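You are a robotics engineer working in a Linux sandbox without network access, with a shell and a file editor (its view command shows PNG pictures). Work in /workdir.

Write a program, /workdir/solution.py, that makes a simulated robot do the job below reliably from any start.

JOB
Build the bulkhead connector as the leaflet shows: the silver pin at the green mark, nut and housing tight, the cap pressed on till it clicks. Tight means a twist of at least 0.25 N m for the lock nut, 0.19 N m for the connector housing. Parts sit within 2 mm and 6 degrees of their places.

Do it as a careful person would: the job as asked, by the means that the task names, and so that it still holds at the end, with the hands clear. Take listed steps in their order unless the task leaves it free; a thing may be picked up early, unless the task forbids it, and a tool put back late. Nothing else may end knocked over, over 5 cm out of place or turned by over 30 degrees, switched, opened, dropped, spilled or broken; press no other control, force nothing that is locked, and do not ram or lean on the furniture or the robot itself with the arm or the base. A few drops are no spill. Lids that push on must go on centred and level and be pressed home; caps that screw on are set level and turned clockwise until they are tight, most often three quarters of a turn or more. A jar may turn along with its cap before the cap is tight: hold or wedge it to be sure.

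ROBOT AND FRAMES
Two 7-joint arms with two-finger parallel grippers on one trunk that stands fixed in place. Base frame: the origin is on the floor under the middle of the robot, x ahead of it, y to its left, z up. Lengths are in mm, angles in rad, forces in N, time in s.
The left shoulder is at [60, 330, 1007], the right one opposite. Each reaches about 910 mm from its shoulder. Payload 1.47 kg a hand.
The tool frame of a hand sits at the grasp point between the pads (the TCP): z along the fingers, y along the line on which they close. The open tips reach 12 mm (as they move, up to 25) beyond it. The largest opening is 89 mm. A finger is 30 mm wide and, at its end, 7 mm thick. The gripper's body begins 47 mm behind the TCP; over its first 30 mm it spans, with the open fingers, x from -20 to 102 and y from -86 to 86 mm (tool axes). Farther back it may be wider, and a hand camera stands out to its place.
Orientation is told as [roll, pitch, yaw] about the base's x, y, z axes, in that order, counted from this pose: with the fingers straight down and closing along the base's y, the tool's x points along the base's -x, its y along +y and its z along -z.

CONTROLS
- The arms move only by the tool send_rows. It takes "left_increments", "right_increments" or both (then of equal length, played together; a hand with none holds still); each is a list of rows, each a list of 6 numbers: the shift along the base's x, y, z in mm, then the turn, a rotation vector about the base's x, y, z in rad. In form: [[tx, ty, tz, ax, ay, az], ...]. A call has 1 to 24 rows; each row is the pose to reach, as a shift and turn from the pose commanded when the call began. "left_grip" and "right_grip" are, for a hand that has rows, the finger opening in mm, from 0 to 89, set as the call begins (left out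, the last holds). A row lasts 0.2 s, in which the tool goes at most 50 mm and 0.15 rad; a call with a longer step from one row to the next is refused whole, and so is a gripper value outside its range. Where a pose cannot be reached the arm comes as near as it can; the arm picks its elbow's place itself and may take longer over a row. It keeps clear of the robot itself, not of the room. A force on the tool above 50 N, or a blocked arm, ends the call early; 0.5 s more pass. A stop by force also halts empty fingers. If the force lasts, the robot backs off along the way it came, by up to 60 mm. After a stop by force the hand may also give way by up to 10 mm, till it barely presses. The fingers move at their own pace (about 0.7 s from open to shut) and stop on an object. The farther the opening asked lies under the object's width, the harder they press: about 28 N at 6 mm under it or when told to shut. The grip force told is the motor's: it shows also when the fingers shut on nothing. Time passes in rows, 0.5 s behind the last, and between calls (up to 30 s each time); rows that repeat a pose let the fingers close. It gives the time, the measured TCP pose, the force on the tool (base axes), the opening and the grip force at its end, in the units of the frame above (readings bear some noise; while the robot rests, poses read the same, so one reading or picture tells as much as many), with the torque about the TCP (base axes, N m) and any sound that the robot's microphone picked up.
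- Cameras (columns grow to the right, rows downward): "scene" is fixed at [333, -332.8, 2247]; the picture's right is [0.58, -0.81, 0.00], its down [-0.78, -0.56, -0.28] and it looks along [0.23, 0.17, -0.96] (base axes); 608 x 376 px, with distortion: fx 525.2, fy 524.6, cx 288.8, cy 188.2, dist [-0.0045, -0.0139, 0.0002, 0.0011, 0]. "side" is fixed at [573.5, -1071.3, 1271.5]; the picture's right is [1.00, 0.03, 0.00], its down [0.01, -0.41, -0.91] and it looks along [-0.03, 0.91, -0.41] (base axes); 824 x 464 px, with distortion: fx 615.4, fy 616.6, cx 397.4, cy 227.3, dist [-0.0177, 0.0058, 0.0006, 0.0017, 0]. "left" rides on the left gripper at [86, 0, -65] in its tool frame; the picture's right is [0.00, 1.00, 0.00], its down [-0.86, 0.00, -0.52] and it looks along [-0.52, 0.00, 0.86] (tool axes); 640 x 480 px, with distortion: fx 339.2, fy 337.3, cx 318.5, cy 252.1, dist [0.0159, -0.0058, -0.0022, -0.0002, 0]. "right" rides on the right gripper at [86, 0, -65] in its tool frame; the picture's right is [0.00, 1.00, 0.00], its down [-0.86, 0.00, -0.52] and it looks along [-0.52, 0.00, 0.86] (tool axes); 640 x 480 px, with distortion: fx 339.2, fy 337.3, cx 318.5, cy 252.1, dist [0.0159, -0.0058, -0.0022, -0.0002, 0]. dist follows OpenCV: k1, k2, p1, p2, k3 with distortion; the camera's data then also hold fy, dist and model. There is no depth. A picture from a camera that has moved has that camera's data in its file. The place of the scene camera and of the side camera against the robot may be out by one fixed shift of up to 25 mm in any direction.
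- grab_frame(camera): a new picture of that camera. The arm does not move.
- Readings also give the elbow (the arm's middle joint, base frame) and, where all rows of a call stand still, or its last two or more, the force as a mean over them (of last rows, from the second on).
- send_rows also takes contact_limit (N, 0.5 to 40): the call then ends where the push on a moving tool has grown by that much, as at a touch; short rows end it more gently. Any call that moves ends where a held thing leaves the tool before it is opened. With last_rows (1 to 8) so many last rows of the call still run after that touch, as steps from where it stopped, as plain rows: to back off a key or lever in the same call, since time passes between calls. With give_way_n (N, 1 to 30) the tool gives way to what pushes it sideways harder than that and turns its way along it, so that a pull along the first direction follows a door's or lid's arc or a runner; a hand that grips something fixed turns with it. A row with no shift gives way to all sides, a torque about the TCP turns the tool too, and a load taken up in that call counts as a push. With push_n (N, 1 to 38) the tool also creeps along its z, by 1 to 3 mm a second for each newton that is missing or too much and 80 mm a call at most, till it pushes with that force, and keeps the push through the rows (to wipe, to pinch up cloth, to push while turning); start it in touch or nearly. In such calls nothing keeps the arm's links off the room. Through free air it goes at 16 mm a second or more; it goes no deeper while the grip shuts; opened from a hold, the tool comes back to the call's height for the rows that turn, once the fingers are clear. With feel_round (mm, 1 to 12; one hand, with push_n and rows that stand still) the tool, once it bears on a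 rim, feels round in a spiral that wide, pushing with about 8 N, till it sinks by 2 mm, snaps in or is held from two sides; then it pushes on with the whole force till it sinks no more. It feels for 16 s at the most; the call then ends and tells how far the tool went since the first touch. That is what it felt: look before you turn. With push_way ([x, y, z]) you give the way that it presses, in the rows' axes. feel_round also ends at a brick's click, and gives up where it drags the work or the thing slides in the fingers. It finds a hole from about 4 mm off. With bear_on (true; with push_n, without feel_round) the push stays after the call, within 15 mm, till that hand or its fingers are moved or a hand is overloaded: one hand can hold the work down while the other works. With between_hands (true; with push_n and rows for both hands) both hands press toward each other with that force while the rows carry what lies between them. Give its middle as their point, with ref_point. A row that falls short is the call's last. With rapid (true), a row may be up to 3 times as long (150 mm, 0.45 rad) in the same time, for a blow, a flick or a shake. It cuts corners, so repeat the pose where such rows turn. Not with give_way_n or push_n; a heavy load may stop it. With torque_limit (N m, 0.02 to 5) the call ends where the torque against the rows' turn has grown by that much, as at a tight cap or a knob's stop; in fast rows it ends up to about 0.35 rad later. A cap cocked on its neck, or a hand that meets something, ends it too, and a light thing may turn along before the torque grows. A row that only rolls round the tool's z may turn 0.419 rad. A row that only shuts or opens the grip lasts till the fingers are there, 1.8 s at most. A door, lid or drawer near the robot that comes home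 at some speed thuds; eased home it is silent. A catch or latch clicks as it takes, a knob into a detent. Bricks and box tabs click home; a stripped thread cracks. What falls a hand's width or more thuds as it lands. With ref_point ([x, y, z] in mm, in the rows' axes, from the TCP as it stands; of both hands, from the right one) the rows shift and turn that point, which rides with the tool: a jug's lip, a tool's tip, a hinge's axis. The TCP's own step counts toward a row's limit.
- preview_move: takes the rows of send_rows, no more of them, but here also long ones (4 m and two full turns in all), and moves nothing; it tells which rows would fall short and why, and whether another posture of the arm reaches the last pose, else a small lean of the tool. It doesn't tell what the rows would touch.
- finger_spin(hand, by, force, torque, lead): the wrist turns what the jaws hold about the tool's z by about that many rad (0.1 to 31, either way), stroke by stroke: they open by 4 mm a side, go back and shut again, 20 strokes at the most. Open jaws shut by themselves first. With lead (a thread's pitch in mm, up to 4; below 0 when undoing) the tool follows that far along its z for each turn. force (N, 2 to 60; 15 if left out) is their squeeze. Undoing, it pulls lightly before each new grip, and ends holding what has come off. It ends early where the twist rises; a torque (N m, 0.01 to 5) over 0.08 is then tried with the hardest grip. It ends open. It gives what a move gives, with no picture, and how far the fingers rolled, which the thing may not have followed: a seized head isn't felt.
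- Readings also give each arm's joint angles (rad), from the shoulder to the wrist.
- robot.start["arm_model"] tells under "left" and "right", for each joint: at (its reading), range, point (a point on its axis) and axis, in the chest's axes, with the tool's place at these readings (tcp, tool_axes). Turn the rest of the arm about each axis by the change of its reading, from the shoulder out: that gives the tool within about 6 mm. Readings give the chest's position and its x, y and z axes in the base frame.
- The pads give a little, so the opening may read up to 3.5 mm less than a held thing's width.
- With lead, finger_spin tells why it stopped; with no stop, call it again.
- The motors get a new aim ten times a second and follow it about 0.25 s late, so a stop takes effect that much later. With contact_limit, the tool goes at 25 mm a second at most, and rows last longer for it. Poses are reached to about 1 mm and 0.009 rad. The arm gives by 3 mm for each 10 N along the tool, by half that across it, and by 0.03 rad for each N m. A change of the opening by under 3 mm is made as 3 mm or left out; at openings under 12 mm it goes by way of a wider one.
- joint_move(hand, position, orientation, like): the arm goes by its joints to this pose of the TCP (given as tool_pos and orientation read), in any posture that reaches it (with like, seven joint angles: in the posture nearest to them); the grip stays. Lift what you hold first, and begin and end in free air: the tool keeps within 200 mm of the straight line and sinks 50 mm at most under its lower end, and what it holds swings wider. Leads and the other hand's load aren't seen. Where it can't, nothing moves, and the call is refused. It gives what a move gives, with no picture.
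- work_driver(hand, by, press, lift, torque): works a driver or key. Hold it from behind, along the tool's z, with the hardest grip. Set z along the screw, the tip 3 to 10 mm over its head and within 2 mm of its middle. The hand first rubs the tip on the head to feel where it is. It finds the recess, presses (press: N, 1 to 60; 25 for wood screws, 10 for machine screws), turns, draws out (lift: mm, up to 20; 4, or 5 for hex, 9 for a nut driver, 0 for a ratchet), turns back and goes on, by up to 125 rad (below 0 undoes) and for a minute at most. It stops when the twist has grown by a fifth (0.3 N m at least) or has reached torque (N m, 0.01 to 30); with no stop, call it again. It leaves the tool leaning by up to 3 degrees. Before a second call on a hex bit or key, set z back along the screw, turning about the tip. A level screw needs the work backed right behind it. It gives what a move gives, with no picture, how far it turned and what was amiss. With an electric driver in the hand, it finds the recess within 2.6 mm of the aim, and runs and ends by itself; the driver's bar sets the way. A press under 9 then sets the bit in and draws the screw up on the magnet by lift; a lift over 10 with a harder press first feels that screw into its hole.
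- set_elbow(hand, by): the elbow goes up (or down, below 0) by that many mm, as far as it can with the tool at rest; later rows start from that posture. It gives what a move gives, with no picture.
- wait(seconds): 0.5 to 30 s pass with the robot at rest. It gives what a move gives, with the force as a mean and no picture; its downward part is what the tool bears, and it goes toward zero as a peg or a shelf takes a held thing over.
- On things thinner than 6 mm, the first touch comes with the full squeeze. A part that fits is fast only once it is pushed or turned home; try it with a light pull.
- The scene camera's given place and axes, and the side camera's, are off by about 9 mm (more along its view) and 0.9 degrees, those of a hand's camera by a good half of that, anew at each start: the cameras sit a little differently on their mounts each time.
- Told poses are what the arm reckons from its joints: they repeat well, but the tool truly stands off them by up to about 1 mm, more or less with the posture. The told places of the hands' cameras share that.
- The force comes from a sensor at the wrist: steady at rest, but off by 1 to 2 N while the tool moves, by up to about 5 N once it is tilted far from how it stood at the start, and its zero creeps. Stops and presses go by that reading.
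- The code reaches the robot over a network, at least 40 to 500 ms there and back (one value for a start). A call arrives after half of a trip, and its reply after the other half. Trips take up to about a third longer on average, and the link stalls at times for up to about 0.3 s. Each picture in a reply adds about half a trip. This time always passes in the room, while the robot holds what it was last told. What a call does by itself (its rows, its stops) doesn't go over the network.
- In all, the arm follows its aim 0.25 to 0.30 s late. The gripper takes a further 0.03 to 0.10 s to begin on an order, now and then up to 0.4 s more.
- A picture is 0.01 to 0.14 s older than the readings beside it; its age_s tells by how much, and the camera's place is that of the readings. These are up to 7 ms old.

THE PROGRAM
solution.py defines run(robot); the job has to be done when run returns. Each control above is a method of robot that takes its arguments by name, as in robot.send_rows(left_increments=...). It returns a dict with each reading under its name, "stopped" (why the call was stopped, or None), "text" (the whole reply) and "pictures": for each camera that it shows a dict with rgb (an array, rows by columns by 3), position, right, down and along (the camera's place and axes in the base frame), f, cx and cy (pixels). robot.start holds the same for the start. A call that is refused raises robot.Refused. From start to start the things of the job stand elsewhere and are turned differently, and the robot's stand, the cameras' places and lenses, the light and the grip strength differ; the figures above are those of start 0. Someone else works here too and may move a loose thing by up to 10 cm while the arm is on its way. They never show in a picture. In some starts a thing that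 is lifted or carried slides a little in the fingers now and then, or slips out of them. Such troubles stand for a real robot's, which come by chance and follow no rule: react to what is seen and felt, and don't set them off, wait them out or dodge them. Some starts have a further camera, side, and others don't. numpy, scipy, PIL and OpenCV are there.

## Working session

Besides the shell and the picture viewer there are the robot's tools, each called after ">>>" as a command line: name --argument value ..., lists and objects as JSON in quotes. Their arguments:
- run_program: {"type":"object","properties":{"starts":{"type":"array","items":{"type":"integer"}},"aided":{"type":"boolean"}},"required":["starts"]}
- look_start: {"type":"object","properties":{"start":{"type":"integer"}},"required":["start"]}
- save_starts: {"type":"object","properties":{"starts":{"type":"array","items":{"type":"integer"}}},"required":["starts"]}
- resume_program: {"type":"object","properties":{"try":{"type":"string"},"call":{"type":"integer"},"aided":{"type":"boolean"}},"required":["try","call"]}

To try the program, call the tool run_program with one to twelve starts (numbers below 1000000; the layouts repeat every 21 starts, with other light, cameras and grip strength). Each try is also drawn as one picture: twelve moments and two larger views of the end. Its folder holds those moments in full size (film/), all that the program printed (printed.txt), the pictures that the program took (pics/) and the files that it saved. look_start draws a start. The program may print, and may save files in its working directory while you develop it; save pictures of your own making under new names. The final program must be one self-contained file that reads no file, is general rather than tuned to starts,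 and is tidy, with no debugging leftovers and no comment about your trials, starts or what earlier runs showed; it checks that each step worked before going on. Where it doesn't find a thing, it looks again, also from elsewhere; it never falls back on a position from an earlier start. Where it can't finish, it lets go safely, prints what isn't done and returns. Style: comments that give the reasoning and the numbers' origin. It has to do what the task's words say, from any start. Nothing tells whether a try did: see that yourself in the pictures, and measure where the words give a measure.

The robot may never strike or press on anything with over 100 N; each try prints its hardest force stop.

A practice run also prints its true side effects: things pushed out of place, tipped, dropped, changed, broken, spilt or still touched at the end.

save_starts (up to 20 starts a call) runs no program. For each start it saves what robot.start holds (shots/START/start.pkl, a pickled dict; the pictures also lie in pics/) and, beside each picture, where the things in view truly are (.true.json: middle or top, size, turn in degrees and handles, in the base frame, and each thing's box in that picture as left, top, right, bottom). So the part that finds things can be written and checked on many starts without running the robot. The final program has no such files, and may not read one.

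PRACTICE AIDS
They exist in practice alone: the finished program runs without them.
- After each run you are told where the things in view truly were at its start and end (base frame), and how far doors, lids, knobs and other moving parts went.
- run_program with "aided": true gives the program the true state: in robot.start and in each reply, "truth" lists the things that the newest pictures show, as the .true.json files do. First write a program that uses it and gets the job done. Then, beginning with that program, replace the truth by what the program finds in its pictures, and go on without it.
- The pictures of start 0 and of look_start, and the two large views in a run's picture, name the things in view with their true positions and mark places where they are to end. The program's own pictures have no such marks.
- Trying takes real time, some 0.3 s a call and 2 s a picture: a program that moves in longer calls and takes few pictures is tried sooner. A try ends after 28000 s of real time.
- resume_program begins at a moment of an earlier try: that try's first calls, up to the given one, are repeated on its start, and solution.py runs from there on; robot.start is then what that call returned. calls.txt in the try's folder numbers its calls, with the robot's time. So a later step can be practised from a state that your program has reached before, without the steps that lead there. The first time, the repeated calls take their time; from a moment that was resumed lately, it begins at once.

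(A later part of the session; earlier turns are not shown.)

```bash
cd /workdir; cat src/e_find.py src/e_gone.py
```

```text
# ---------------------------------------------------------------------------------------------
# Finding things in a picture
# ---------------------------------------------------------------------------------------------

def likeness(colours, paint):
    """From 0 to 1: how near colours come to a paint, in hue strictly and in brightness loosely."""
    paint, total = np.array(paint, float), colours.sum(axis=-1, keepdims=True) + 1.0
    hue = paint / paint.sum()
    allowed = 0.045 + 0.3 * np.linalg.norm(hue - 1 / 3)  # strong colours vary more
    off_hue = np.linalg.norm(colours / total - hue, axis=-1) / allowed
    off_light = np.log(total[..., 0] / paint.sum()) / (11 * allowed)
    return np.exp(-off_hue ** 2 - off_light ** 4)


def painted(view, points, paint):
    """The mean likeness to a paint of those points that the picture shows."""
    shown = points[view.shows(points)]
    return likeness(view.colours(shown), paint).mean() if len(shown) else 0.0


def likely_places(view, height, paint, on, off, count=4, cell=2.0):
    """Places where the picture, laid onto a level plane, has the paint at the points on and not at off."""
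    xs, ys = span(*BENCH_X, cell), span(*BENCH_Y, cell)
    grid = np.stack(np.meshgrid(xs, ys, [height], indexing="ij"), -1)[:, :, 0]
    shown, colours = view.shows(grid), view.colours(grid)
    reach = int(np.abs(off[:, :2]).max() / cell) + 2
    kernel = np.zeros((2 * reach + 1,) * 2, np.float32)
    for points, weight in ((on, 1.0), (off, -1.0)):
        np.add.at(kernel, tuple(np.round(points[:, :2] / cell).astype(int).T + reach), weight / len(points))
    score = cv2.filter2D((likeness(colours, paint) * shown).astype(np.float32), -1, kernel)
    # Things lie on the mat, unlike their pictures on the leaflet.
    mat = (likeness(colours, MAT) * shown).astype(np.float32)
    window = (2 * reach + 25,) * 2
    score *= cv2.blur(mat, window) > 0.2 * cv2.blur(shown.astype(np.float32), window)
    peaks = (score == ndimage.maximum_filter(score, 25)) & (score > 0.08)
    return grid[peaks][np.argsort(-score[peaks])[:count]]


def around(pose, reach, step, turns=(0,)):
    """The pose itself first, then level shifts and turns of it."""
    shifts = lattice(span(-reach, reach, step), span(-reach, reach, step), [0])
    return [pose] + [Pose(pose.at + shift, axes) for axes in [spin(turn) @ pose.axes for turn in turns]
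                     for shift in shifts]


def find_block(view, shape, paint, on, off):
    """The fixture's plate or the rack: both are bolted down roughly square to the bench."""
    found = []
    for place in likely_places(view, BENCH + on[0, 2], paint, on, off):
        pose = Pose(np.r_[place[:2], BENCH])
        pose = best_pose(view, shape, around(pose, 9, 3, range(-24, 25, 4)), width=3)
        pose, support = fit([view], shape, pose, (3, 3, 8, 0.5, 0.5, 3))
        if support > 0.6 and view.shows(pose.apply(on)).all():
            found.append((support, pose))
    return max(found, key=lambda item: item[0], default=(0, None))


def find_plate(view):
    return find_block(view, PLATE, WHITE_PLATE, rectangle(38, 38, 23.6)[:, :3],
                      np.vstack([rectangle(50, 50, 23.6), rectangle(27, 27, 23.6)])[:, :3])


def find_rack(view):
    return find_block(view, RACK, GREY_RACK, rectangle(33, 49, RACK_TOP)[:, :3], rectangle(46, 74, RACK_TOP)[:, :3])


def with_mark(view, pose):
    """The lower insert's pose turned by whole holes so that x points to its green mark, or None."""
    poses = [Pose(pose.at, pose.axes @ spin(turn)) for turn in range(0, 360, 60)]
    mark = lattice([16.5, 18], span(-5, 5, 1), [LOWER.height])
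    green = np.array([view.colours(p.apply(mark)).mean(axis=0) @ GREENNESS for p in poses])
    second, most = np.sort(green - np.median(green))[-2:]
    return poses[np.argmax(green)] if most > max(15, 2 * second) else None


def face_points(part, beyond=0.0):
    return circle(part.face + beyond, part.height)[:, :3]


def check_part(view, part, pose, reach):
    """The part's true pose if it lies within reach of this one, and how well it shows there."""
    turns = range(-30, 30, 6) if part.period else (0,)
    for step in (max(reach / 8, 1.5), 1.5):
        pose = best_pose(view, part.shape, around(pose, reach, step, turns), width=0.8 * step)
        reach = step
    if part is LOWER:
        pose = with_mark(view, pose)
        if pose is None:
            return 0.0, None
    pose, support = fit([view], part.shape, pose, (3, 3, 0.01, 0.01, 0.01, 5 if part.period else 0.01))
    face = pose.apply(face_points(part))
    if support < 0.4 or view.shows(face).mean() < 0.7 or painted(view, face, part.paint) < 0.25:
        return 0.0, None
    return support * view.shows(face).mean(), pose


def find_part(view, part, height, allowed=lambda place: True):
    """The best sighting of a part that lies at this height, anywhere in the picture."""
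    beyond = part.radius + 6 - part.face
    on = face_points(part) if part.face > 10 else np.vstack([face_points(part), face_points(part, 14)])
    found = [check_part(view, part, Pose(np.r_[place[:2], height]), 8 + 0.3 * part.height)
             for place in likely_places(view, height + part.height, part.paint, on, face_points(part, beyond))
             if allowed(place)]
    return max(found, key=lambda item: item[0], default=(0, None))


def pin_in(view, mouth):
    """The name of the pin that stands in the hole at this place, or None: an empty hole is black."""
    disc = mouth + circle(1.5, 0)[:, :3]
    if painted(view, disc, GOLD[0].paint) > 0.35:
        return GOLD[0].name
    return EARTH.name if np.median(view.colours(disc)) > 65 else None


# ---------------------------------------------------------------------------------------------
# Finding a part that has fallen, however it has come to lie
# ---------------------------------------------------------------------------------------------

def hue_of(colours):
    return colours / (np.sum(colours, axis=-1, keepdims=True) + 1.0)


class Evidence:
    """What a view tells about a part: for each pixel 1 if it seems to show there, -1 if not, else 0.

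    It shows where the colour suits it and, given an earlier view from the same place, has changed.
    Beyond the mat and around the doubtful points other things may have that colour or explain the change."""

    def __init__(self, view, part, doubtful, before=None):
        rgb = cv2.GaussianBlur(view.rgb, (0, 0), 0.6)
        off_part, off_mat = (np.linalg.norm(hue_of(rgb) - hue_of(np.array(paint)), axis=-1)
                             for paint in (part.paint, MAT))
        suits = np.clip((np.minimum(2 * off_mat, 0.16) - off_part) / 0.04, -1, 1)
        if part is GASKET:  # black has no hue to speak of
            suits = np.clip((70 - rgb.max(axis=-1)) / 12, -1, 1)
        if part is NUT:  # it mirrors the mat
            suits = np.maximum(suits, 0.1 * np.sign(0.05 - off_mat))
        shows = suits if before is None else np.minimum(suits, self._changed(view, rgb, before))
        doubt = np.ones(rgb.shape[:2], np.uint8)
        mat = cv2.findNonZero(cv2.erode((likeness(rgb, MAT) > 0.5).astype(np.uint8), np.ones((7, 7))))
        if mat is not None:
            cv2.fillConvexPoly(doubt, cv2.convexHull(mat), 0)
        doubtful = doubtful[view.inside(view.project(doubtful))]
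        for pixel, depth in zip(view.project(doubtful), view.camera.inverse().apply(doubtful)[:, 2]):
            cv2.circle(doubt, tuple(pixel.astype(int)), int(5 * view.lens[0, 0] / max(depth, 50)), 1, -1)
        self.view = view
        self.inside = (np.where(doubt, np.minimum(suits, 0), shows) * view.free).astype(np.float32)
        self.inside[[0, -1]] = self.inside[:, [0, -1]] = 0
        # Edges, as complex numbers at twice their angle so that their sign does not matter.
        down, right = np.gradient(np.log(rgb + 30), axis=(0, 1))
        grain = ((right + 1j * down) ** 2).sum(axis=-1)
        grain *= np.where(doubt, 1, cv2.dilate(shows, np.ones((7, 7))) > 0) * view.free / (np.abs(grain) + 0.1 ** 2)
        self.grain = np.dstack([grain.real, grain.imag]).astype(np.float32)

    @staticmethod
    def _changed(view, rgb, before):
        corners = view.camera.at * [1, 1, 0] + lattice([-150, 150], [-150, 150], [BENCH + 10])
        warp = cv2.getPerspectiveTransform(*(v.project(corners).astype(np.float32) for v in (before, view)))
        old = cv2.warpPerspective(cv2.GaussianBlur(before.rgb, (0, 0), 0.6), warp, tuple(view.size))
        near = np.ones((3, 3))  # the two pictures agree to a pixel
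        ratio = np.maximum((rgb + 20) / (cv2.dilate(old, near) + 20), (cv2.erode(old, near) + 20) / (rgb + 20))
        return np.clip((ratio.max(axis=-1) - 1.15) / 0.07, -1, 1)

    def read(self, image, points, blur=0.5):
        return self.view.sample(cv2.GaussianBlur(image, (0, 0), blur), self.view.project(points))

    def outlined(self, points, tangents, blur=0.7):
        """From -1 to 1: how far the picture's edges run along these tangents rather than across."""
        along = unit(self.view.project(points + tangents) - self.view.project(points)) @ [1, 1j]
        return -np.real((self.read(self.grain, points, blur) @ [1, -1j]) * along ** 2).mean(axis=-1)


def find_fallen(evidence, part, near=None):
    """In how many views a part shows at its likeliest pose, and that pose; anywhere, or near a place.

    A crowd of chance poses is improved by chance steps of shrinking size, keeping the best."""
    chance = np.random.default_rng(0)
    rims = [circle(radius, z) for *radii, low, high in part.shape.tubes for radius in radii if radius
            for z in (low, high)]
    rims = chance.permutation(np.vstack([*rims, *(() if part.period else part.shape.marks)]))[:120]
    skin, edge = (points - part.height / 2 * UP for points in (chance.permutation(part.skin)[:120], rims[:, :3]))
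    places = (lattice(span(*BENCH_X, 5), span(*BENCH_Y, 5), BENCH + span(3, 63, 10)) if near is None
              else near + lattice(*[span(-45, 45, 3)] * 3))
    places = places[np.argsort(-sum(each.read(np.maximum(each.inside, 0), places) for each in evidence))[:300]]
    turns = Rotation.from_quat(chance.normal(size=(4000, 4)))
    middles = chance.choice(places, 4000) - turns.apply(chance.choice(skin, 4000))
    for spread in np.geomspace(10, 0.4, 30):
        axes = turns.as_matrix().transpose(0, 2, 1)
        walls, edges = middles[:, None] + skin @ axes, middles[:, None] + edge @ axes
        scores = -0.05 * np.maximum(BENCH - walls[..., 2].min(axis=1), 0)
        if near is not None:
            scores -= 0.05 * np.maximum(np.linalg.norm(middles - near, axis=1) - 30, 0)
        for each in evidence:
            # While the steps are large, a miss must cost little, or thin parts would never be met.
            score = each.read(np.maximum(each.inside, -0.4 / spread), walls, 0.5 + spread / 4).mean(axis=1)
            if part in PINS:  # seen end on, it would fit into any speck
                score *= np.linalg.norm(np.cross(turns.apply(UP), unit(middles - each.view.camera.at)), axis=1)
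            else:
                score += (1 + spread / 3) * each.outlined(edges, rims[:, 6:] @ axes, 0.5 + spread / 2)
            scores += score
        parents = np.tile(np.argsort(-scores)[:40], 12)
        steps = spread * chance.normal(size=(len(parents), 6)) * chance.uniform(size=(len(parents), 1))
        steps[:40] = 0
        middles = middles[parents] + steps[:, :3]
        turns = Rotation.from_rotvec(steps[:, 3:] / np.hypot(part.radius, part.height / 2)) * turns[parents]
    pose = Pose(middles[0] - turns[0].apply(part.height / 2 * UP), turns[0].as_matrix())
    return sum(each.read(each.inside, pose.apply(part.skin)).mean()
               + (part not in PINS) * each.outlined(pose.apply(rims[:, :3]), rims[:, 6:] @ pose.axes.T)
               for each in evidence), pose


def right_way_up(evidence, part, pose):
    """Of a pose and its reverse, the one that has the green mark, the collar or the wide end in place."""
    def cue(pose):
        if part is LOWER:
            face = pose.apply(circle(17, part.height)[:, :3])
            return max(np.sort(each.view.colours(face) @ GREENNESS)[-3] for each in evidence)
        _, radius, low, _ = max(part.shape.tubes, key=lambda tube: tube[1])
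        rings = pose.apply([circle(radius, low + z)[:, :3] for z in span(-3, 5, 1)])
        return sum(each.read(each.inside, rings) for each in evidence).mean(axis=1).max() + 2 * pose.axes[2, 2]

    return max(pose, part.upended(pose), key=cue)
```

```bash
cd /workdir; cat src/f_arm.py src/g_plan.py
```

```text
# ---------------------------------------------------------------------------------------------
# One arm
# ---------------------------------------------------------------------------------------------

class Stuck(Exception):
    """The job cannot go on."""


class Missed(Exception):
    """This attempt at a part has failed and the hand is empty: look again and start over."""


# Lengths taken from the robot's arm model: shoulder to elbow, elbow to wrist, the wrist's
# sideways offset and from there to the TCP; the forearm's own axis is 12.75 degrees steeper.
UPPER_ARM, FOREARM, WRIST_OFFSET, HAND_LENGTH, FOREARM_BEND = 297.7, 351.2, 76.0, 246.0, 12.75
ROLL = 120.0  # the wrist rolls 150 degrees either way from pointing the camera outward
EASY_POSTURE = [0, 0.35, 0, 1.6, 0, 1.0, 0]  # elbow up, wrist in the middle of its ranges
READ_AXES = np.diag([-1.0, 1.0, -1.0])  # the tool's axes at the orientation reading 0, 0, 0


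class Arm:
    def __init__(self, robot, side):
        self.robot, self.side = robot, side
        self.sign = 1 if side == "left" else -1
        self.shoulder = np.array([60.0, 330.0 * self.sign, 1007.0])
        # So far out that the upper arm leans forward as it does at work; through the upright it may flip.
        self.parking = Pose(np.array([650.0, 470.0 * self.sign, 980.0]), hand_axes(0, 10))
        self.mount = CAMERA
        self.held = None  # (part, its pose in the tool frame)
        self.heard = set()
        self._note(robot.start)

    def _note(self, reply):
        self.reply = reply
        axes = Rotation.from_euler("xyz", reply[self.side + "_orientation"]).as_matrix() @ READ_AXES
        self.tool = Pose(np.array(reply[self.side + "_tool_pos"], float), axes)
        self.opening = reply[self.side + "_grip_width"]
        self.grip_force = reply[self.side + "_grip_force"]
        self.force = np.array(reply[self.side + "_ft_force"])
        self.twist = reply[self.side + "_moment"][2]  # positive while it resists a clockwise turn
        self.joints = reply[self.side + "_joint angles"]
        self.heard |= {sound for sound in ("snap", "crack") if sound in reply["text"]}

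    @property
    def flipped(self):
        """Shoulder or wrist have gone over into their mirror posture, in which they soon meet a stop."""
        return abs(self.joints[2]) > 1.5 or self.joints[5] < 0.05

    def outward(self, place):
        return heading_of(place - self.shoulder)

    def spare(self, tool):
        """The reach that is left at a pose in mm, or less than 0 if the pose is not to be used."""
        along = tool.axes[:, 2]
        offset = tool.at - HAND_LENGTH * along - self.shoulder
        wrist = offset - WRIST_OFFSET * unit(offset - (offset @ along) * along)
        reach = np.linalg.norm(wrist)
        if not 250 < reach < UPPER_ARM + FOREARM or tool.at[1] * self.sign < -200:
            return -1.0
        # If the upper arm passes the upright, at 80 degrees in this triangle, the shoulder drifts round.
        rise = np.arcsin(wrist[2] / reach)
        if rise + np.arccos((UPPER_ARM ** 2 + reach ** 2 - FOREARM ** 2) / (2 * UPPER_ARM * reach)) > np.radians(80):
            return -1.0
        # If the hand comes in line with the forearm, the wrist flips over and loses its reach.
        bend = np.arccos((FOREARM ** 2 + reach ** 2 - UPPER_ARM ** 2) / (2 * FOREARM * reach))
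        slope = rise - bend - np.radians(FOREARM_BEND)
        forearm = np.cos(slope) * level(heading_of(wrist)) + np.sin(slope) * UP
        if forearm @ along > np.cos(np.radians(20)) or along[2] > forearm[2] and tool.axes[2, 0] > 0:
            return -1.0
        if abs(wrap(tool.yaw - self.outward(tool.at))) > ROLL + 1 or abs(tool.yaw) > 165:
            return -1.0
        return UPPER_ARM + FOREARM - reach

    def outlook(self, place, distance, turn=0.0, lean=31.0):
        """A pose in reach from which the camera aims at a place, as near the turn and lean as may be."""
        for share, change in itertools.product((1, 0.75, 0.5), sorted(range(-24, 25, 3), key=abs)):
            axes = hand_axes(self.outward(place) + share * turn, lean + change)
            tool = Pose(place - axes @ self.mount.apply(distance * UP), axes)
            if self.spare(tool) > 20:
                return tool
        return None

    def look(self):
        picture = self.robot.grab_frame(camera=self.side)["pictures"][self.side]
        return View(picture, self)

    def follow(self, poses, opening=None, **options):
        """Go through these poses, one a row. True unless a limit stopped the arm."""
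        if opening is not None:
            options[self.side + "_grip"] = float(np.clip(opening, 0, WIDE_OPEN))
        start = self.tool
        for first in range(0, len(poses), 22):
            batch = poses[first:first + 22]
            options[self.side + "_increments"] = [
                np.r_[pose.at - start.at, rotvec(pose.axes @ start.axes.T)].tolist() for pose in batch]
            self._note(self.robot.send_rows(**options))
            if self.reply["stopped"]:
                return False
            start = batch[-1]
        return True

    def glide(self, *goals, opening=None):
        """Straight moves through free air that ease in and out, so that no corner is cut."""
        poses, start = [], self.tool
        for goal in goals:
            turn = abs(goal.yaw - start.yaw) + np.degrees(np.linalg.norm(start.swing_to(goal)))
            # The middle row is 1.6 times the mean, and must stay under 50 mm and 0.15 rad.
            rows = int(max(start.distance_to(goal) / 28, turn / 4.8, 1.5 * np.cbrt(start.distance_to(goal)))) + 1
            poses += [start.toward(goal, (1 - np.cos(np.pi * row / rows)) / 2) for row in range(1, rows + 1)]
            start = goal
        return self.follow(poses + [start], opening) and self.tool.distance_to(start) < 6

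    def lower(self, goal, limit, step=1.5):
        """Creep straight down onto a pose. True if it got there, False if it touched something."""
        heights = span(0, max(self.tool.at[2] - goal.at[2], 0.1), step)[-2::-1]
        return self.follow([goal.shifted(height * UP) for height in heights], contact_limit=limit)

    def rise(self, height):
        return self.glide(self.tool.shifted(height * UP))

    def grip(self, opening):
        self.follow([self.tool], opening)

    def unwind(self):
        """From high up, go to the parking place by the joints, which takes them away from their stops."""
        orientation = Rotation.from_matrix(self.parking.axes @ READ_AXES).as_euler("xyz")
        for _ in range(2):
            try:
                return self._note(self.robot.joint_move(hand=self.side, position=self.parking.at.tolist(),
                                                        orientation=orientation.tolist(), like=EASY_POSTURE))
            except self.robot.Refused:  # folded up, the arm has more ways to choose from
                self.glide(self.parking.shifted(-210 * level(self.outward(self.parking.at))))
        self.glide(self.parking)


# ---------------------------------------------------------------------------------------------
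# Keeping clear of things, and choosing how to take them
# ---------------------------------------------------------------------------------------------

ON_ITS_SIDE = 50.0  # from this tilt on, a part is taken as one that lies


@dataclass
class Block:
    """Something in the way: an upright box with rounded corners that stands on the bench."""
    pose: Pose
    half: tuple
    radius: float
    top: float

    def beside(self, points):
        local = np.abs(self.pose.inverse().apply(points)[:, :2]) - self.half
        return np.linalg.norm(np.maximum(local, 0), axis=1) - self.radius

    def points(self):
        """Points all through it."""
        grid = self.pose.apply(lattice(*(span(-half - self.radius, half + self.radius, 4) for half in self.half), [0]))
        grid = grid[self.beside(grid) < 1, :2]
        return np.vstack([np.c_[grid, np.full(len(grid), z)] for z in span(BENCH, self.top, 8)])

    def distance(self, points):
        return np.hypot(np.maximum(self.beside(points), 0), np.maximum(points[:, 2] - self.top, 0)).min()


def block_of(part, pose):
    axis = pose.axes[:, 2]
    return Block(Pose(part.middle(pose), spin(heading_of(axis))), (part.height / 2 * np.hypot(*axis[:2]), 0),
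                 part.radius, part.top(pose))


def clearance(points, blocks):
    return min((block.distance(points) for block in blocks), default=np.inf)


def lift_needed(points, blocks, margin):
    """How far these points must rise to pass over everything by the margin."""
    tops = np.full(len(points), BENCH)
    for block in blocks:
        near = block.beside(points) < margin
        tops[near] = np.maximum(tops[near], block.top)
    return np.max(tops + margin - points[:, 2])


@dataclass
class Grasp:
    """A way to hold a part, how awkward it is, and the pose in which the part is to arrive."""
    arm: Arm
    part: Part
    hold: Pose  # the tool in the part's frame
    gap: float  # between each open finger and the part
    cost: float
    target: Pose = None

    @property
    def opening(self):
        return round(self.part.width + 2 * self.gap)

    def crowding(self, pose, blocks):
        """What it costs to have the open hand near other things. The fingertips may land on low ones."""
        hand = (pose @ self.hold).apply(hand_points(self.opening))
        low = hand[:, 2].min() + 3
        near = [block for block in blocks if block.top > low and block.pose.distance_to(pose) < 350]
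        room = clearance(hand[hand[:, 2] < BENCH + 110], near)
        return (max(9 - room, 0) / 3) ** 2 if room > 1.5 and low > BENCH else np.inf


def pinching(part, place, cover, heading, lean):
    """The tool's pose when the fingers, shut on a part, reach down to this place.

    Leaning fingers reach lowest with one corner. That goes just behind the place, so that
    the pads cover about two thirds as much of what lies above it as upright ones would."""
    axes = hand_axes(heading, lean)
    behind = np.clip(0.35 * cover / np.tan(np.radians(lean)), -13, 13)
    corner = place - behind * level(heading)
    return Pose(corner - axes @ [-np.copysign(PAD, lean), 0, tip_reach(part.width)], axes)


def holds(arm, part, source):
    """Ways to hold a part as it lies: how awkward each is, and the tool in the part's frame."""
    axis = source.axes[:, 2]
    if source.tilt > ON_ITS_SIDE:  # across its axis, with the fingers down to below its middle
        across = unit(np.cross(UP, axis))
        side = source.inverse() @ Pose(source.at, np.column_stack([axis, across, np.cross(axis, across)]))
        depth, waists = min(part.width / 2, 9), (68, 36, 20) if part in PINS else (0.45 * part.height,)
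        for along, heading, lean in itertools.product(waists, (0, 180), (-30, -19, 6, 19, 31, 45)):
            yield ((lean - 10) / 25) ** 2, side @ pinching(part, [along, 0, -depth], 1.5 * depth, heading, lean)
        return
    upright = source.tilt < 1
    downhill = 5 if upright else heading_of(source.axes.T @ -UP)
    for lean, turn in itertools.product((6, 12, 19, 25, 31, 38, 45, 52, 57), range(-180, 180, 10 if upright else 15)):
        heading = downhill + turn
        askew = source.tilt * np.sin(np.radians(turn))  # a propped part is best taken by its level diameter
        if abs(askew) > 25 or part is LOWER and upright and abs(wrap(heading, 180)) < 33:
            continue  # a pad that lands on or beside the key flat would turn it in the fingers
        if part is GASKET and lean < 19:
            continue  # only the corner of a finger fits into its curve
        # The gasket would fold if squeezed across, so it is pinched by its wall.
        for wall in (0,) if part is not GASKET else (arm.sign,) if upright else (1, -1):
            place = part.bite * UP + wall * part.face * level(heading + 90)
            yield (((lean - 19) / 11) ** 2 + (askew / 10) ** 2,
                   pinching(part, place, part.height - part.bite, heading, lean))


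def strain(arm, tool):
    """What it costs to work at a pose: little with reach to spare and the wrist near its middle."""
    spare = min(arm.spare(tool), arm.spare(tool.shifted(70 * UP)))
    if spare < 1:
        return np.inf
    aside = wrap(tool.yaw - arm.outward(tool.at))
    return (aside / 70) ** 2 + (max(45 - spare, 0) / 15) ** 2 + max(14 - spare, 0)


def clear_grasps(arms, part, source, blocks):
    """All ways to take a part as it lies without touching anything else."""
    grasps = []
    for arm in arms:
        for cost, hold in holds(arm, part, source):
            cost += strain(arm, source @ hold)
            for gap in ((4.5,) if part is GASKET else (7.0, 4.0)) if cost < np.inf else ():
                grasp = Grasp(arm, part, hold, gap, cost + (7 - gap) / 3)
                grasp.cost += grasp.crowding(source, blocks)
                grasps += [grasp] * bool(grasp.cost < np.inf)
    return sorted(grasps, key=lambda grasp: grasp.cost)


def easiest(grasps, target, period, blocks):
    """The grasp that best brings its part to a target, which may be turned by whole periods; or None."""
    best, least = None, np.inf
    for grasp in itertools.takewhile(lambda grasp: grasp.cost < least, grasps):
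        heading = (target @ grasp.hold).yaw
        for aside in (0, 40, -40, 75, -75, 110, -110) if period < 360 else (0,):
            turn = grasp.arm.outward(target.at) + aside - heading
            if period:
                turn -= wrap(turn, period)
            elif grasp.part in PINS:  # along or across the pitch circle, so that no miss ends in the next hole
                turn += wrap(target.yaw - heading - turn, 90)
            turned = Pose(target.at, spin(turn) @ target.axes)
            cost = grasp.cost + strain(grasp.arm, turned @ grasp.hold)
            cost += grasp.crowding(turned, blocks) if cost < least else 0
            if cost < least:
                best, least = replace(grasp, target=turned, cost=cost), cost
    return best
```

```bash
cd /workdir; cat src/h_bench.py
```

```text
# ---------------------------------------------------------------------------------------------
# The bench: what stands where, and moving about above it
# ---------------------------------------------------------------------------------------------

# Places to look down on. The first four cover the bench; the rest show what fingers or tall
# things hid from there.
LOOKOUTS = [(700, 350), (700, 100), (700, -150), (700, -400),
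            (620, -480), (800, -280), (600, -230), (820, -30), (580, 20), (800, 230), (600, 260), (680, 470)]
# Views of the plate for calibration: distance, turn, lean, and how far beside it the camera aims.
PLATE_VIEWS = [(230, 0, 25, 90), (215, 70, 22, 0), (225, 0, 4, 0), (215, -70, 22, 0), (230, 0, 25, -90)]
# Views of a fallen part from all sides: turn and lean.
ROUND_VIEWS = [(100, 0), (0, 0), (-100, 0), (0, 40)]


def on_bench(pose):
    """The pose without the tilt and the height that a fit may have given it."""
    return Pose(np.r_[pose.at[:2], BENCH], spin(pose.yaw))


class Bench:
    def __init__(self, robot):
        self.arms = [Arm(robot, side) for side in ("left", "right")]
        self.fixture = self.shell = self.rack = self.stand = None
        self.lying = {}  # part that is not yet mounted -> its pose
        self.fallen = set()  # those of them that do not stand as they should
        self.first_views, self.first_parts = [], None  # the bench as it was found
        self.built = 45.0  # height of the connector so far

    def nearer_arm(self, place):
        return min(self.arms, key=lambda arm: np.linalg.norm(place - arm.shoulder))

    def furniture(self):
        return [Block(self.fixture, (44, 64), 6, BENCH + 24),
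                Block(self.rack, (35, 63), 3, BENCH + 6), Block(self.rack, (35, 51), 3, BENCH + RACK_TOP),
                Block(self.stand, (34, 48), 3, BENCH + 6), Block(self.stand, (34, 14), 3, BENCH + 14)]

    def blocks(self, but=None, connector=True):
        """Everything in the way, but for one part and, if so wished, the connector."""
        if self.stand is None:  # nothing is known yet: stay above the tallest thing, a pin in the rack
            return [Block(Pose(np.zeros(3)), (2000, 2000), 0, BENCH + 90)]
        blocks = self.furniture() + [Block(self.fixture, (0, 0), 29, BENCH + self.built)] * connector
        return blocks + [block_of(part, pose) for part, pose in self.lying.items() if part is not but]

    def skins(self):
        """Points all over the connector and the loose parts."""
        connector = Block(self.fixture, (0, 0), 29, BENCH + self.built)
        return np.vstack([connector.points()] + [pose.apply(part.skin) for part, pose in self.lying.items()])

    def free_spots(self, part, near):
        """Places on the mat with room for a part, the handiest first."""
        blocks, inward = self.blocks(but=part), -level(self.nearer_arm(near).outward(near))
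        spots = list(lattice(span(580, 740, 20), span(-400, 400, 25), [BENCH]))
        spots.sort(key=lambda spot: np.linalg.norm(spot - near) + spot[0])
        # At the very end of its reach the hand leans so much that it can only bring a part a little nearer.
        nearer = [np.r_[near[:2], BENCH] + step * inward for step in (60, 45, 30) if near[0] > 820]
        room = max(part.radius, part.height / 2) + 22
        return [spot for spot in nearer + spots if clearance(spot[None], blocks) > room][:25]

    def free_slots(self):
        return [slot for slot in self.rack.apply(SLOTS)
                if all(np.linalg.norm(slot - pose.at) > 6 for pose in self.lying.values())]

    def safe_height(self, arm, tool, opening=0):
        """The lowest height of the TCP at which the hand and what it holds clear everything here."""
        cloud = hand_points(round(max(arm.opening, opening)))
        if arm.held:
            cloud = np.vstack([cloud, arm.held[1].apply(arm.held[0].cloud)])
        return tool.at[2] + lift_needed(tool.apply(cloud), self.blocks(), 12)

    def travel(self, arm, goal, opening=None):
        """Straight up, across no higher than need be, and straight down to the goal."""
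        for other in self.arms:
            if other is not arm and other.tool.distance_to(other.parking) > 20:
                self.park(other)
        for again in range(3):
            way = 1 + arm.tool.distance_to(goal) + 2 * abs(goal.yaw - arm.tool.yaw)
            height = max(self.safe_height(arm, arm.tool.toward(goal, share), opening or 0)
                         for share in span(0, 1, 15 / way))
            risen = arm.tool.at[2] > height - 1 or arm.rise(height - arm.tool.at[2])
            stops = [goal.shifted((height - goal.at[2]) * UP)] if goal.at[2] < height - 1 else []
            arrived = risen and arm.glide(*stops, goal, opening=opening)
            self.check_hold(arm)
            if arrived and (again or not arm.flipped):
                return
            self.park(arm)  # and start afresh from there
            arm.unwind()
        raise Stuck(f"the {arm.side} arm does not get to {np.round(goal.at)}")

    def park(self, arm):
        height = max(self.safe_height(arm, arm.tool.toward(arm.parking, share)) for share in span(0, 1, 0.04))
        if height > arm.tool.at[2]:
            arm.rise(height - arm.tool.at[2])
        if not arm.glide(arm.parking) or arm.flipped:
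            arm.unwind()

    def check_hold(self, arm):
        """Notice a part that has left the fingers: they then shut further."""
        if arm.held:
            part = arm.held[0]
            if arm.opening < max(part.width - part.squeeze, 0) + 1 and arm.grip_force < 3 or arm.opening < 2:
                arm.held = None
                raise Missed(f"the {part.name} slipped out of the fingers")

    def look_at(self, place, distance, arm=None, turn=0.0, lean=31.0, opening=WIDE_OPEN):
        arm = arm or self.nearer_arm(place)
        tool = arm.outlook(place, distance, turn, lean)
        if tool is None:
            return None
        self.travel(arm, tool.shifted(max(self.safe_height(arm, tool, opening) - tool.at[2], 0) * UP), opening)
        return arm.look()

    def overviews(self, lookouts):
        """Pictures of the bench, each taken only when it is asked for."""
        for x, y in lookouts:
            place = np.array([x, y, BENCH])
            arm = self.nearer_arm(place)
            view = self.look_at(place, 400, arm, turn=-arm.outward(place))
            if view:
                yield view

    def survey(self):
        """Calibrate both cameras, then find the fixture, the rack with its pins and all loose parts."""
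        for arm in self.arms:
            arm.unwind()
        views = list(self.overviews(LOOKOUTS[:4]))
        self.fixture = self.shell = self.best_sighting(find_plate, views, "fixture")
        for arm in self.arms:
            self.calibrate(arm)
        self.rack = self.best_sighting(find_rack, views, "pin rack")
        for part in LOOSE:
            self.lying[part] = self.best_sighting(lambda view: self.find(view, part), views, part.name)
        self.read_rack()
        self.stand = Pose(self.lying[GASKET].at, self.fixture.axes)
        self.first_views, self.first_parts = views[:4], self.skins()

    def best_sighting(self, find, views, name):
        """The best-borne-out find in the pictures; with none, more are taken and added."""
        found = max(map(find, views), key=lambda item: item[0])[1]
        more = self.overviews(LOOKOUTS[len(views):])
        while found is None:
            views.append(next(more, None))
            if views[-1] is None:
                raise Stuck(f"the {name} is nowhere to be seen")
            found = find(views[-1])[1]
        return found

    def find(self, view, part):
        def off_fixture(place):
            return np.hypot(*(place - self.fixture.at)[:2]) > 45

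        support, pose = find_part(view, part, BENCH + part.start, off_fixture)
        if part is GASKET and self.stand and not (pose and pose.distance_to(self.stand) < 20):
            return find_part(view, part, BENCH, off_fixture)  # it has left its stand
        return support, pose

    def calibrate(self, arm):
        """Find how the camera really sits on the hand, from several views of the white plate."""
        traces = []
        for distance, turn, lean, aside in PLATE_VIEWS:
            place = self.fixture.at + 24 * UP + aside * level(arm.outward(self.fixture.at) + 90)
            view = self.look_at(place, distance, arm, turn, lean)
            if view:
                pose = best_pose(view, PLATE, around(self.fixture, 27, 3), width=3)
                pose, support = fit([view], PLATE, pose, (5, 5, 10, 1, 1, 2))
                traces += [Trace(view, PLATE, pose, 2)] * bool(support > 0.5)
        if len(traces) < 4:
            raise Stuck(f"the {arm.side} camera does not show the fixture clearly")

        def plate(values):
            return nudged(self.fixture, np.r_[values[6:9], 0, 0, values[9]])

        def misses(values):
            arm.mount = nudged(CAMERA, values[:6])
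            return np.concatenate([trace.misses(nudged(plate(values), error))
                                   for trace, error in zip(traces, values[10:].reshape(-1, 6))])

        # Unknown are the camera's mount, the plate's place and the arm's own small error at each view.
        slack = np.array([5, 5, 5, 0.5, 0.5, 0.5] + [15, 15, 0.3, 2] + [0.3, 0.3, 0.3, 0.1, 0.1, 0.1] * len(traces))
        self.fixture = on_bench(self.fixture)
        rough = least_squares(lambda scaled: np.r_[misses(scaled * slack), scaled], 0 * slack).x * slack
        values = adjust(misses, slack, rough)
        if np.median(np.abs(misses(values))) > 0.6:
            raise Stuck(f"the {arm.side} camera cannot be calibrated")
        self.fixture = self.shell = on_bench(plate(values))

    def anchor(self, view, arm):
        """Measure fixture and shell anew in this picture, so that the arm's own errors drop out."""
        clouds = [self.shell.apply(np.vstack([circle(28, z)[:, :3] for z in (24, self.built)]))]
        if arm.held:
            clouds.append((view.tool @ arm.held[1]).apply(arm.held[0].cloud))
        view = view.without(*clouds)
        seat = self.fixture.inverse() @ self.shell
        fixture, support = fit([view], PLATE, self.fixture, (2, 2, 0.3, 0.01, 0.01, 0.7), reaches=(5, 2, 1.5))
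        if support > 0.5:
            self.fixture = on_bench(fixture)
        # The shell has a millimetre of play in the fixture.
        shell, support = fit([view], FLANGE, self.fixture @ seat, (0.5, 0.5, 0.01, 0.01, 0.01, 0.7), reaches=(2, 1.5))
        self.shell = on_bench(shell) if support > 0.5 else self.fixture @ seat

    def read_rack(self):
        """Tell the silver pin from the gold ones."""
        for lean in (10, 22, 0):  # seen aslant, each pin shows its length
            view = self.look_at(self.rack.at + 50 * UP, 190, lean=lean)
            if view is None:
                continue
            rack = best_pose(view, RACK, around(on_bench(self.rack), 12, 2), 2)
            rack, support = fit([view], RACK, rack, (3, 3, 0.3, 0.01, 0.01, 2))
            shaft = lattice([0], [0], span(30, 75, 2))
            gold = np.array([painted(view, rack.apply(slot + shaft), GOLD[0].paint) for slot in SLOTS])
            least, second = np.sort(gold)[:2]
            if support > 0.5 and least < 0.5 * second and second > 0.2:
                self.rack, self.lying[EARTH] = on_bench(rack), Pose(rack.apply(SLOTS[np.argmin(gold)]))
                others = sorted(rack.apply(np.delete(SLOTS, np.argmin(gold), 0)),
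                                key=lambda place: np.linalg.norm(place - self.fixture.at))
                self.lying.update(zip(GOLD, map(Pose, others)))
                return
        raise Stuck("the silver pin cannot be told from the gold ones")

    def resight(self, part, view):
        """Where a part is in a last picture from just above, or None if it has been moved."""
        last = self.lying[part]
        if part in PINS:  # it stands where its hole is
            rack, support = fit([view], RACK, self.rack, (2, 2, 0.3, 0.01, 0.01, 1))
            return Pose((rack @ self.rack.inverse() @ last).at, last.axes) if support > 0.4 else last
        pose = check_part(view, part, last, 8)[1]
        if pose is None or pose.distance_to(last) > 6:
            return None
        turn = wrap(pose.yaw - last.yaw, part.period or 360)
        return Pose(pose.at, spin(turn) @ last.axes) if abs(turn) < 10 else None

    def seek(self, part, last, trust=True):
        """Find a part that has been moved, put down or dropped. True if it is found.

        Mostly it stands upright near where it was last; without trust that is not assumed."""
        self.lying.pop(part, None)
        self.fallen.discard(part)
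        pose = self.seek_upright(part, [np.clip(last[:2], (600, -520), (820, 480))])
        if not (pose and trust and self.stands_free(part, pose)):
            pose = self.seek_fallen(part) or self.look_round(part, pose or self.seek_upright(part, LOOKOUTS))
        if pose:
            self.lying[part] = pose
        return bool(pose)

    def stands_free(self, part, pose):
        """Whether a part can be at this pose; one that seems to be inside the furniture lies on it."""
        return part in PINS or clearance(pose.apply(part.height / 2 * UP + 0.8 * face_points(part) * [1, 1, 0]),
                                         self.furniture()) > 0

    def seek_upright(self, part, lookouts):
        if part not in PINS:
            return next(filter(None, (self.find(view, part)[1] for view in self.overviews(lookouts))), None)
        view = self.look_at(self.rack.at + RACK_TOP * UP, 200)
        self.rack = on_bench(fit([view], RACK, self.rack, (2, 2, 0.3, 0.01, 0.01, 1))[0])
        return next((Pose(slot) for slot in self.free_slots() if pin_in(view, np.r_[slot[:2], BENCH + RACK_TOP])), None)

    def seek_fallen(self, part):
        """Compare the bench with the first pictures of it, then go round what is new."""
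        doubtful, evidence = np.vstack([self.first_parts, self.skins()]), []
        for before in self.first_views:
            self.travel(before.arm, before.tool, WIDE_OPEN)
            evidence.append(Evidence(before.arm.look(), part, doubtful, before))
        shown, pose = find_fallen(evidence, part)
        return self.look_round(part, pose, evidence) if shown > 0.25 else None

    def look_round(self, part, pose, evidence=()):
        """The exact pose of a part that has been glimpsed at this one, from close pictures; or None."""
        if pose is None or part in PINS and not evidence:
            return pose
        doubtful = np.vstack([block.points() for block in self.blocks()])
        self.lying[part] = pose  # so that the hand keeps clear of it
        views = [self.look_at(part.middle(pose), 190, turn=turn, lean=lean) for turn, lean in ROUND_VIEWS]
        views = list(filter(None, views))
        del self.lying[part]
        if not views:
            return None
        evidence = [*evidence, *(Evidence(view, part, doubtful) for view in views)]
        shown, pose = find_fallen(evidence, part, near=part.middle(pose))
        if shown < 0.5:
            return None
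        pose = right_way_up(evidence, part, pose)
        if part not in PINS and pose.tilt < 3 and abs(pose.at[2] - BENCH) < 2.5:
            upright = max((check_part(view, part, on_bench(pose), 4) for view in views), key=lambda item: item[0])[1]
            if upright:
                return upright
        self.fallen.add(part)
        return pose
```

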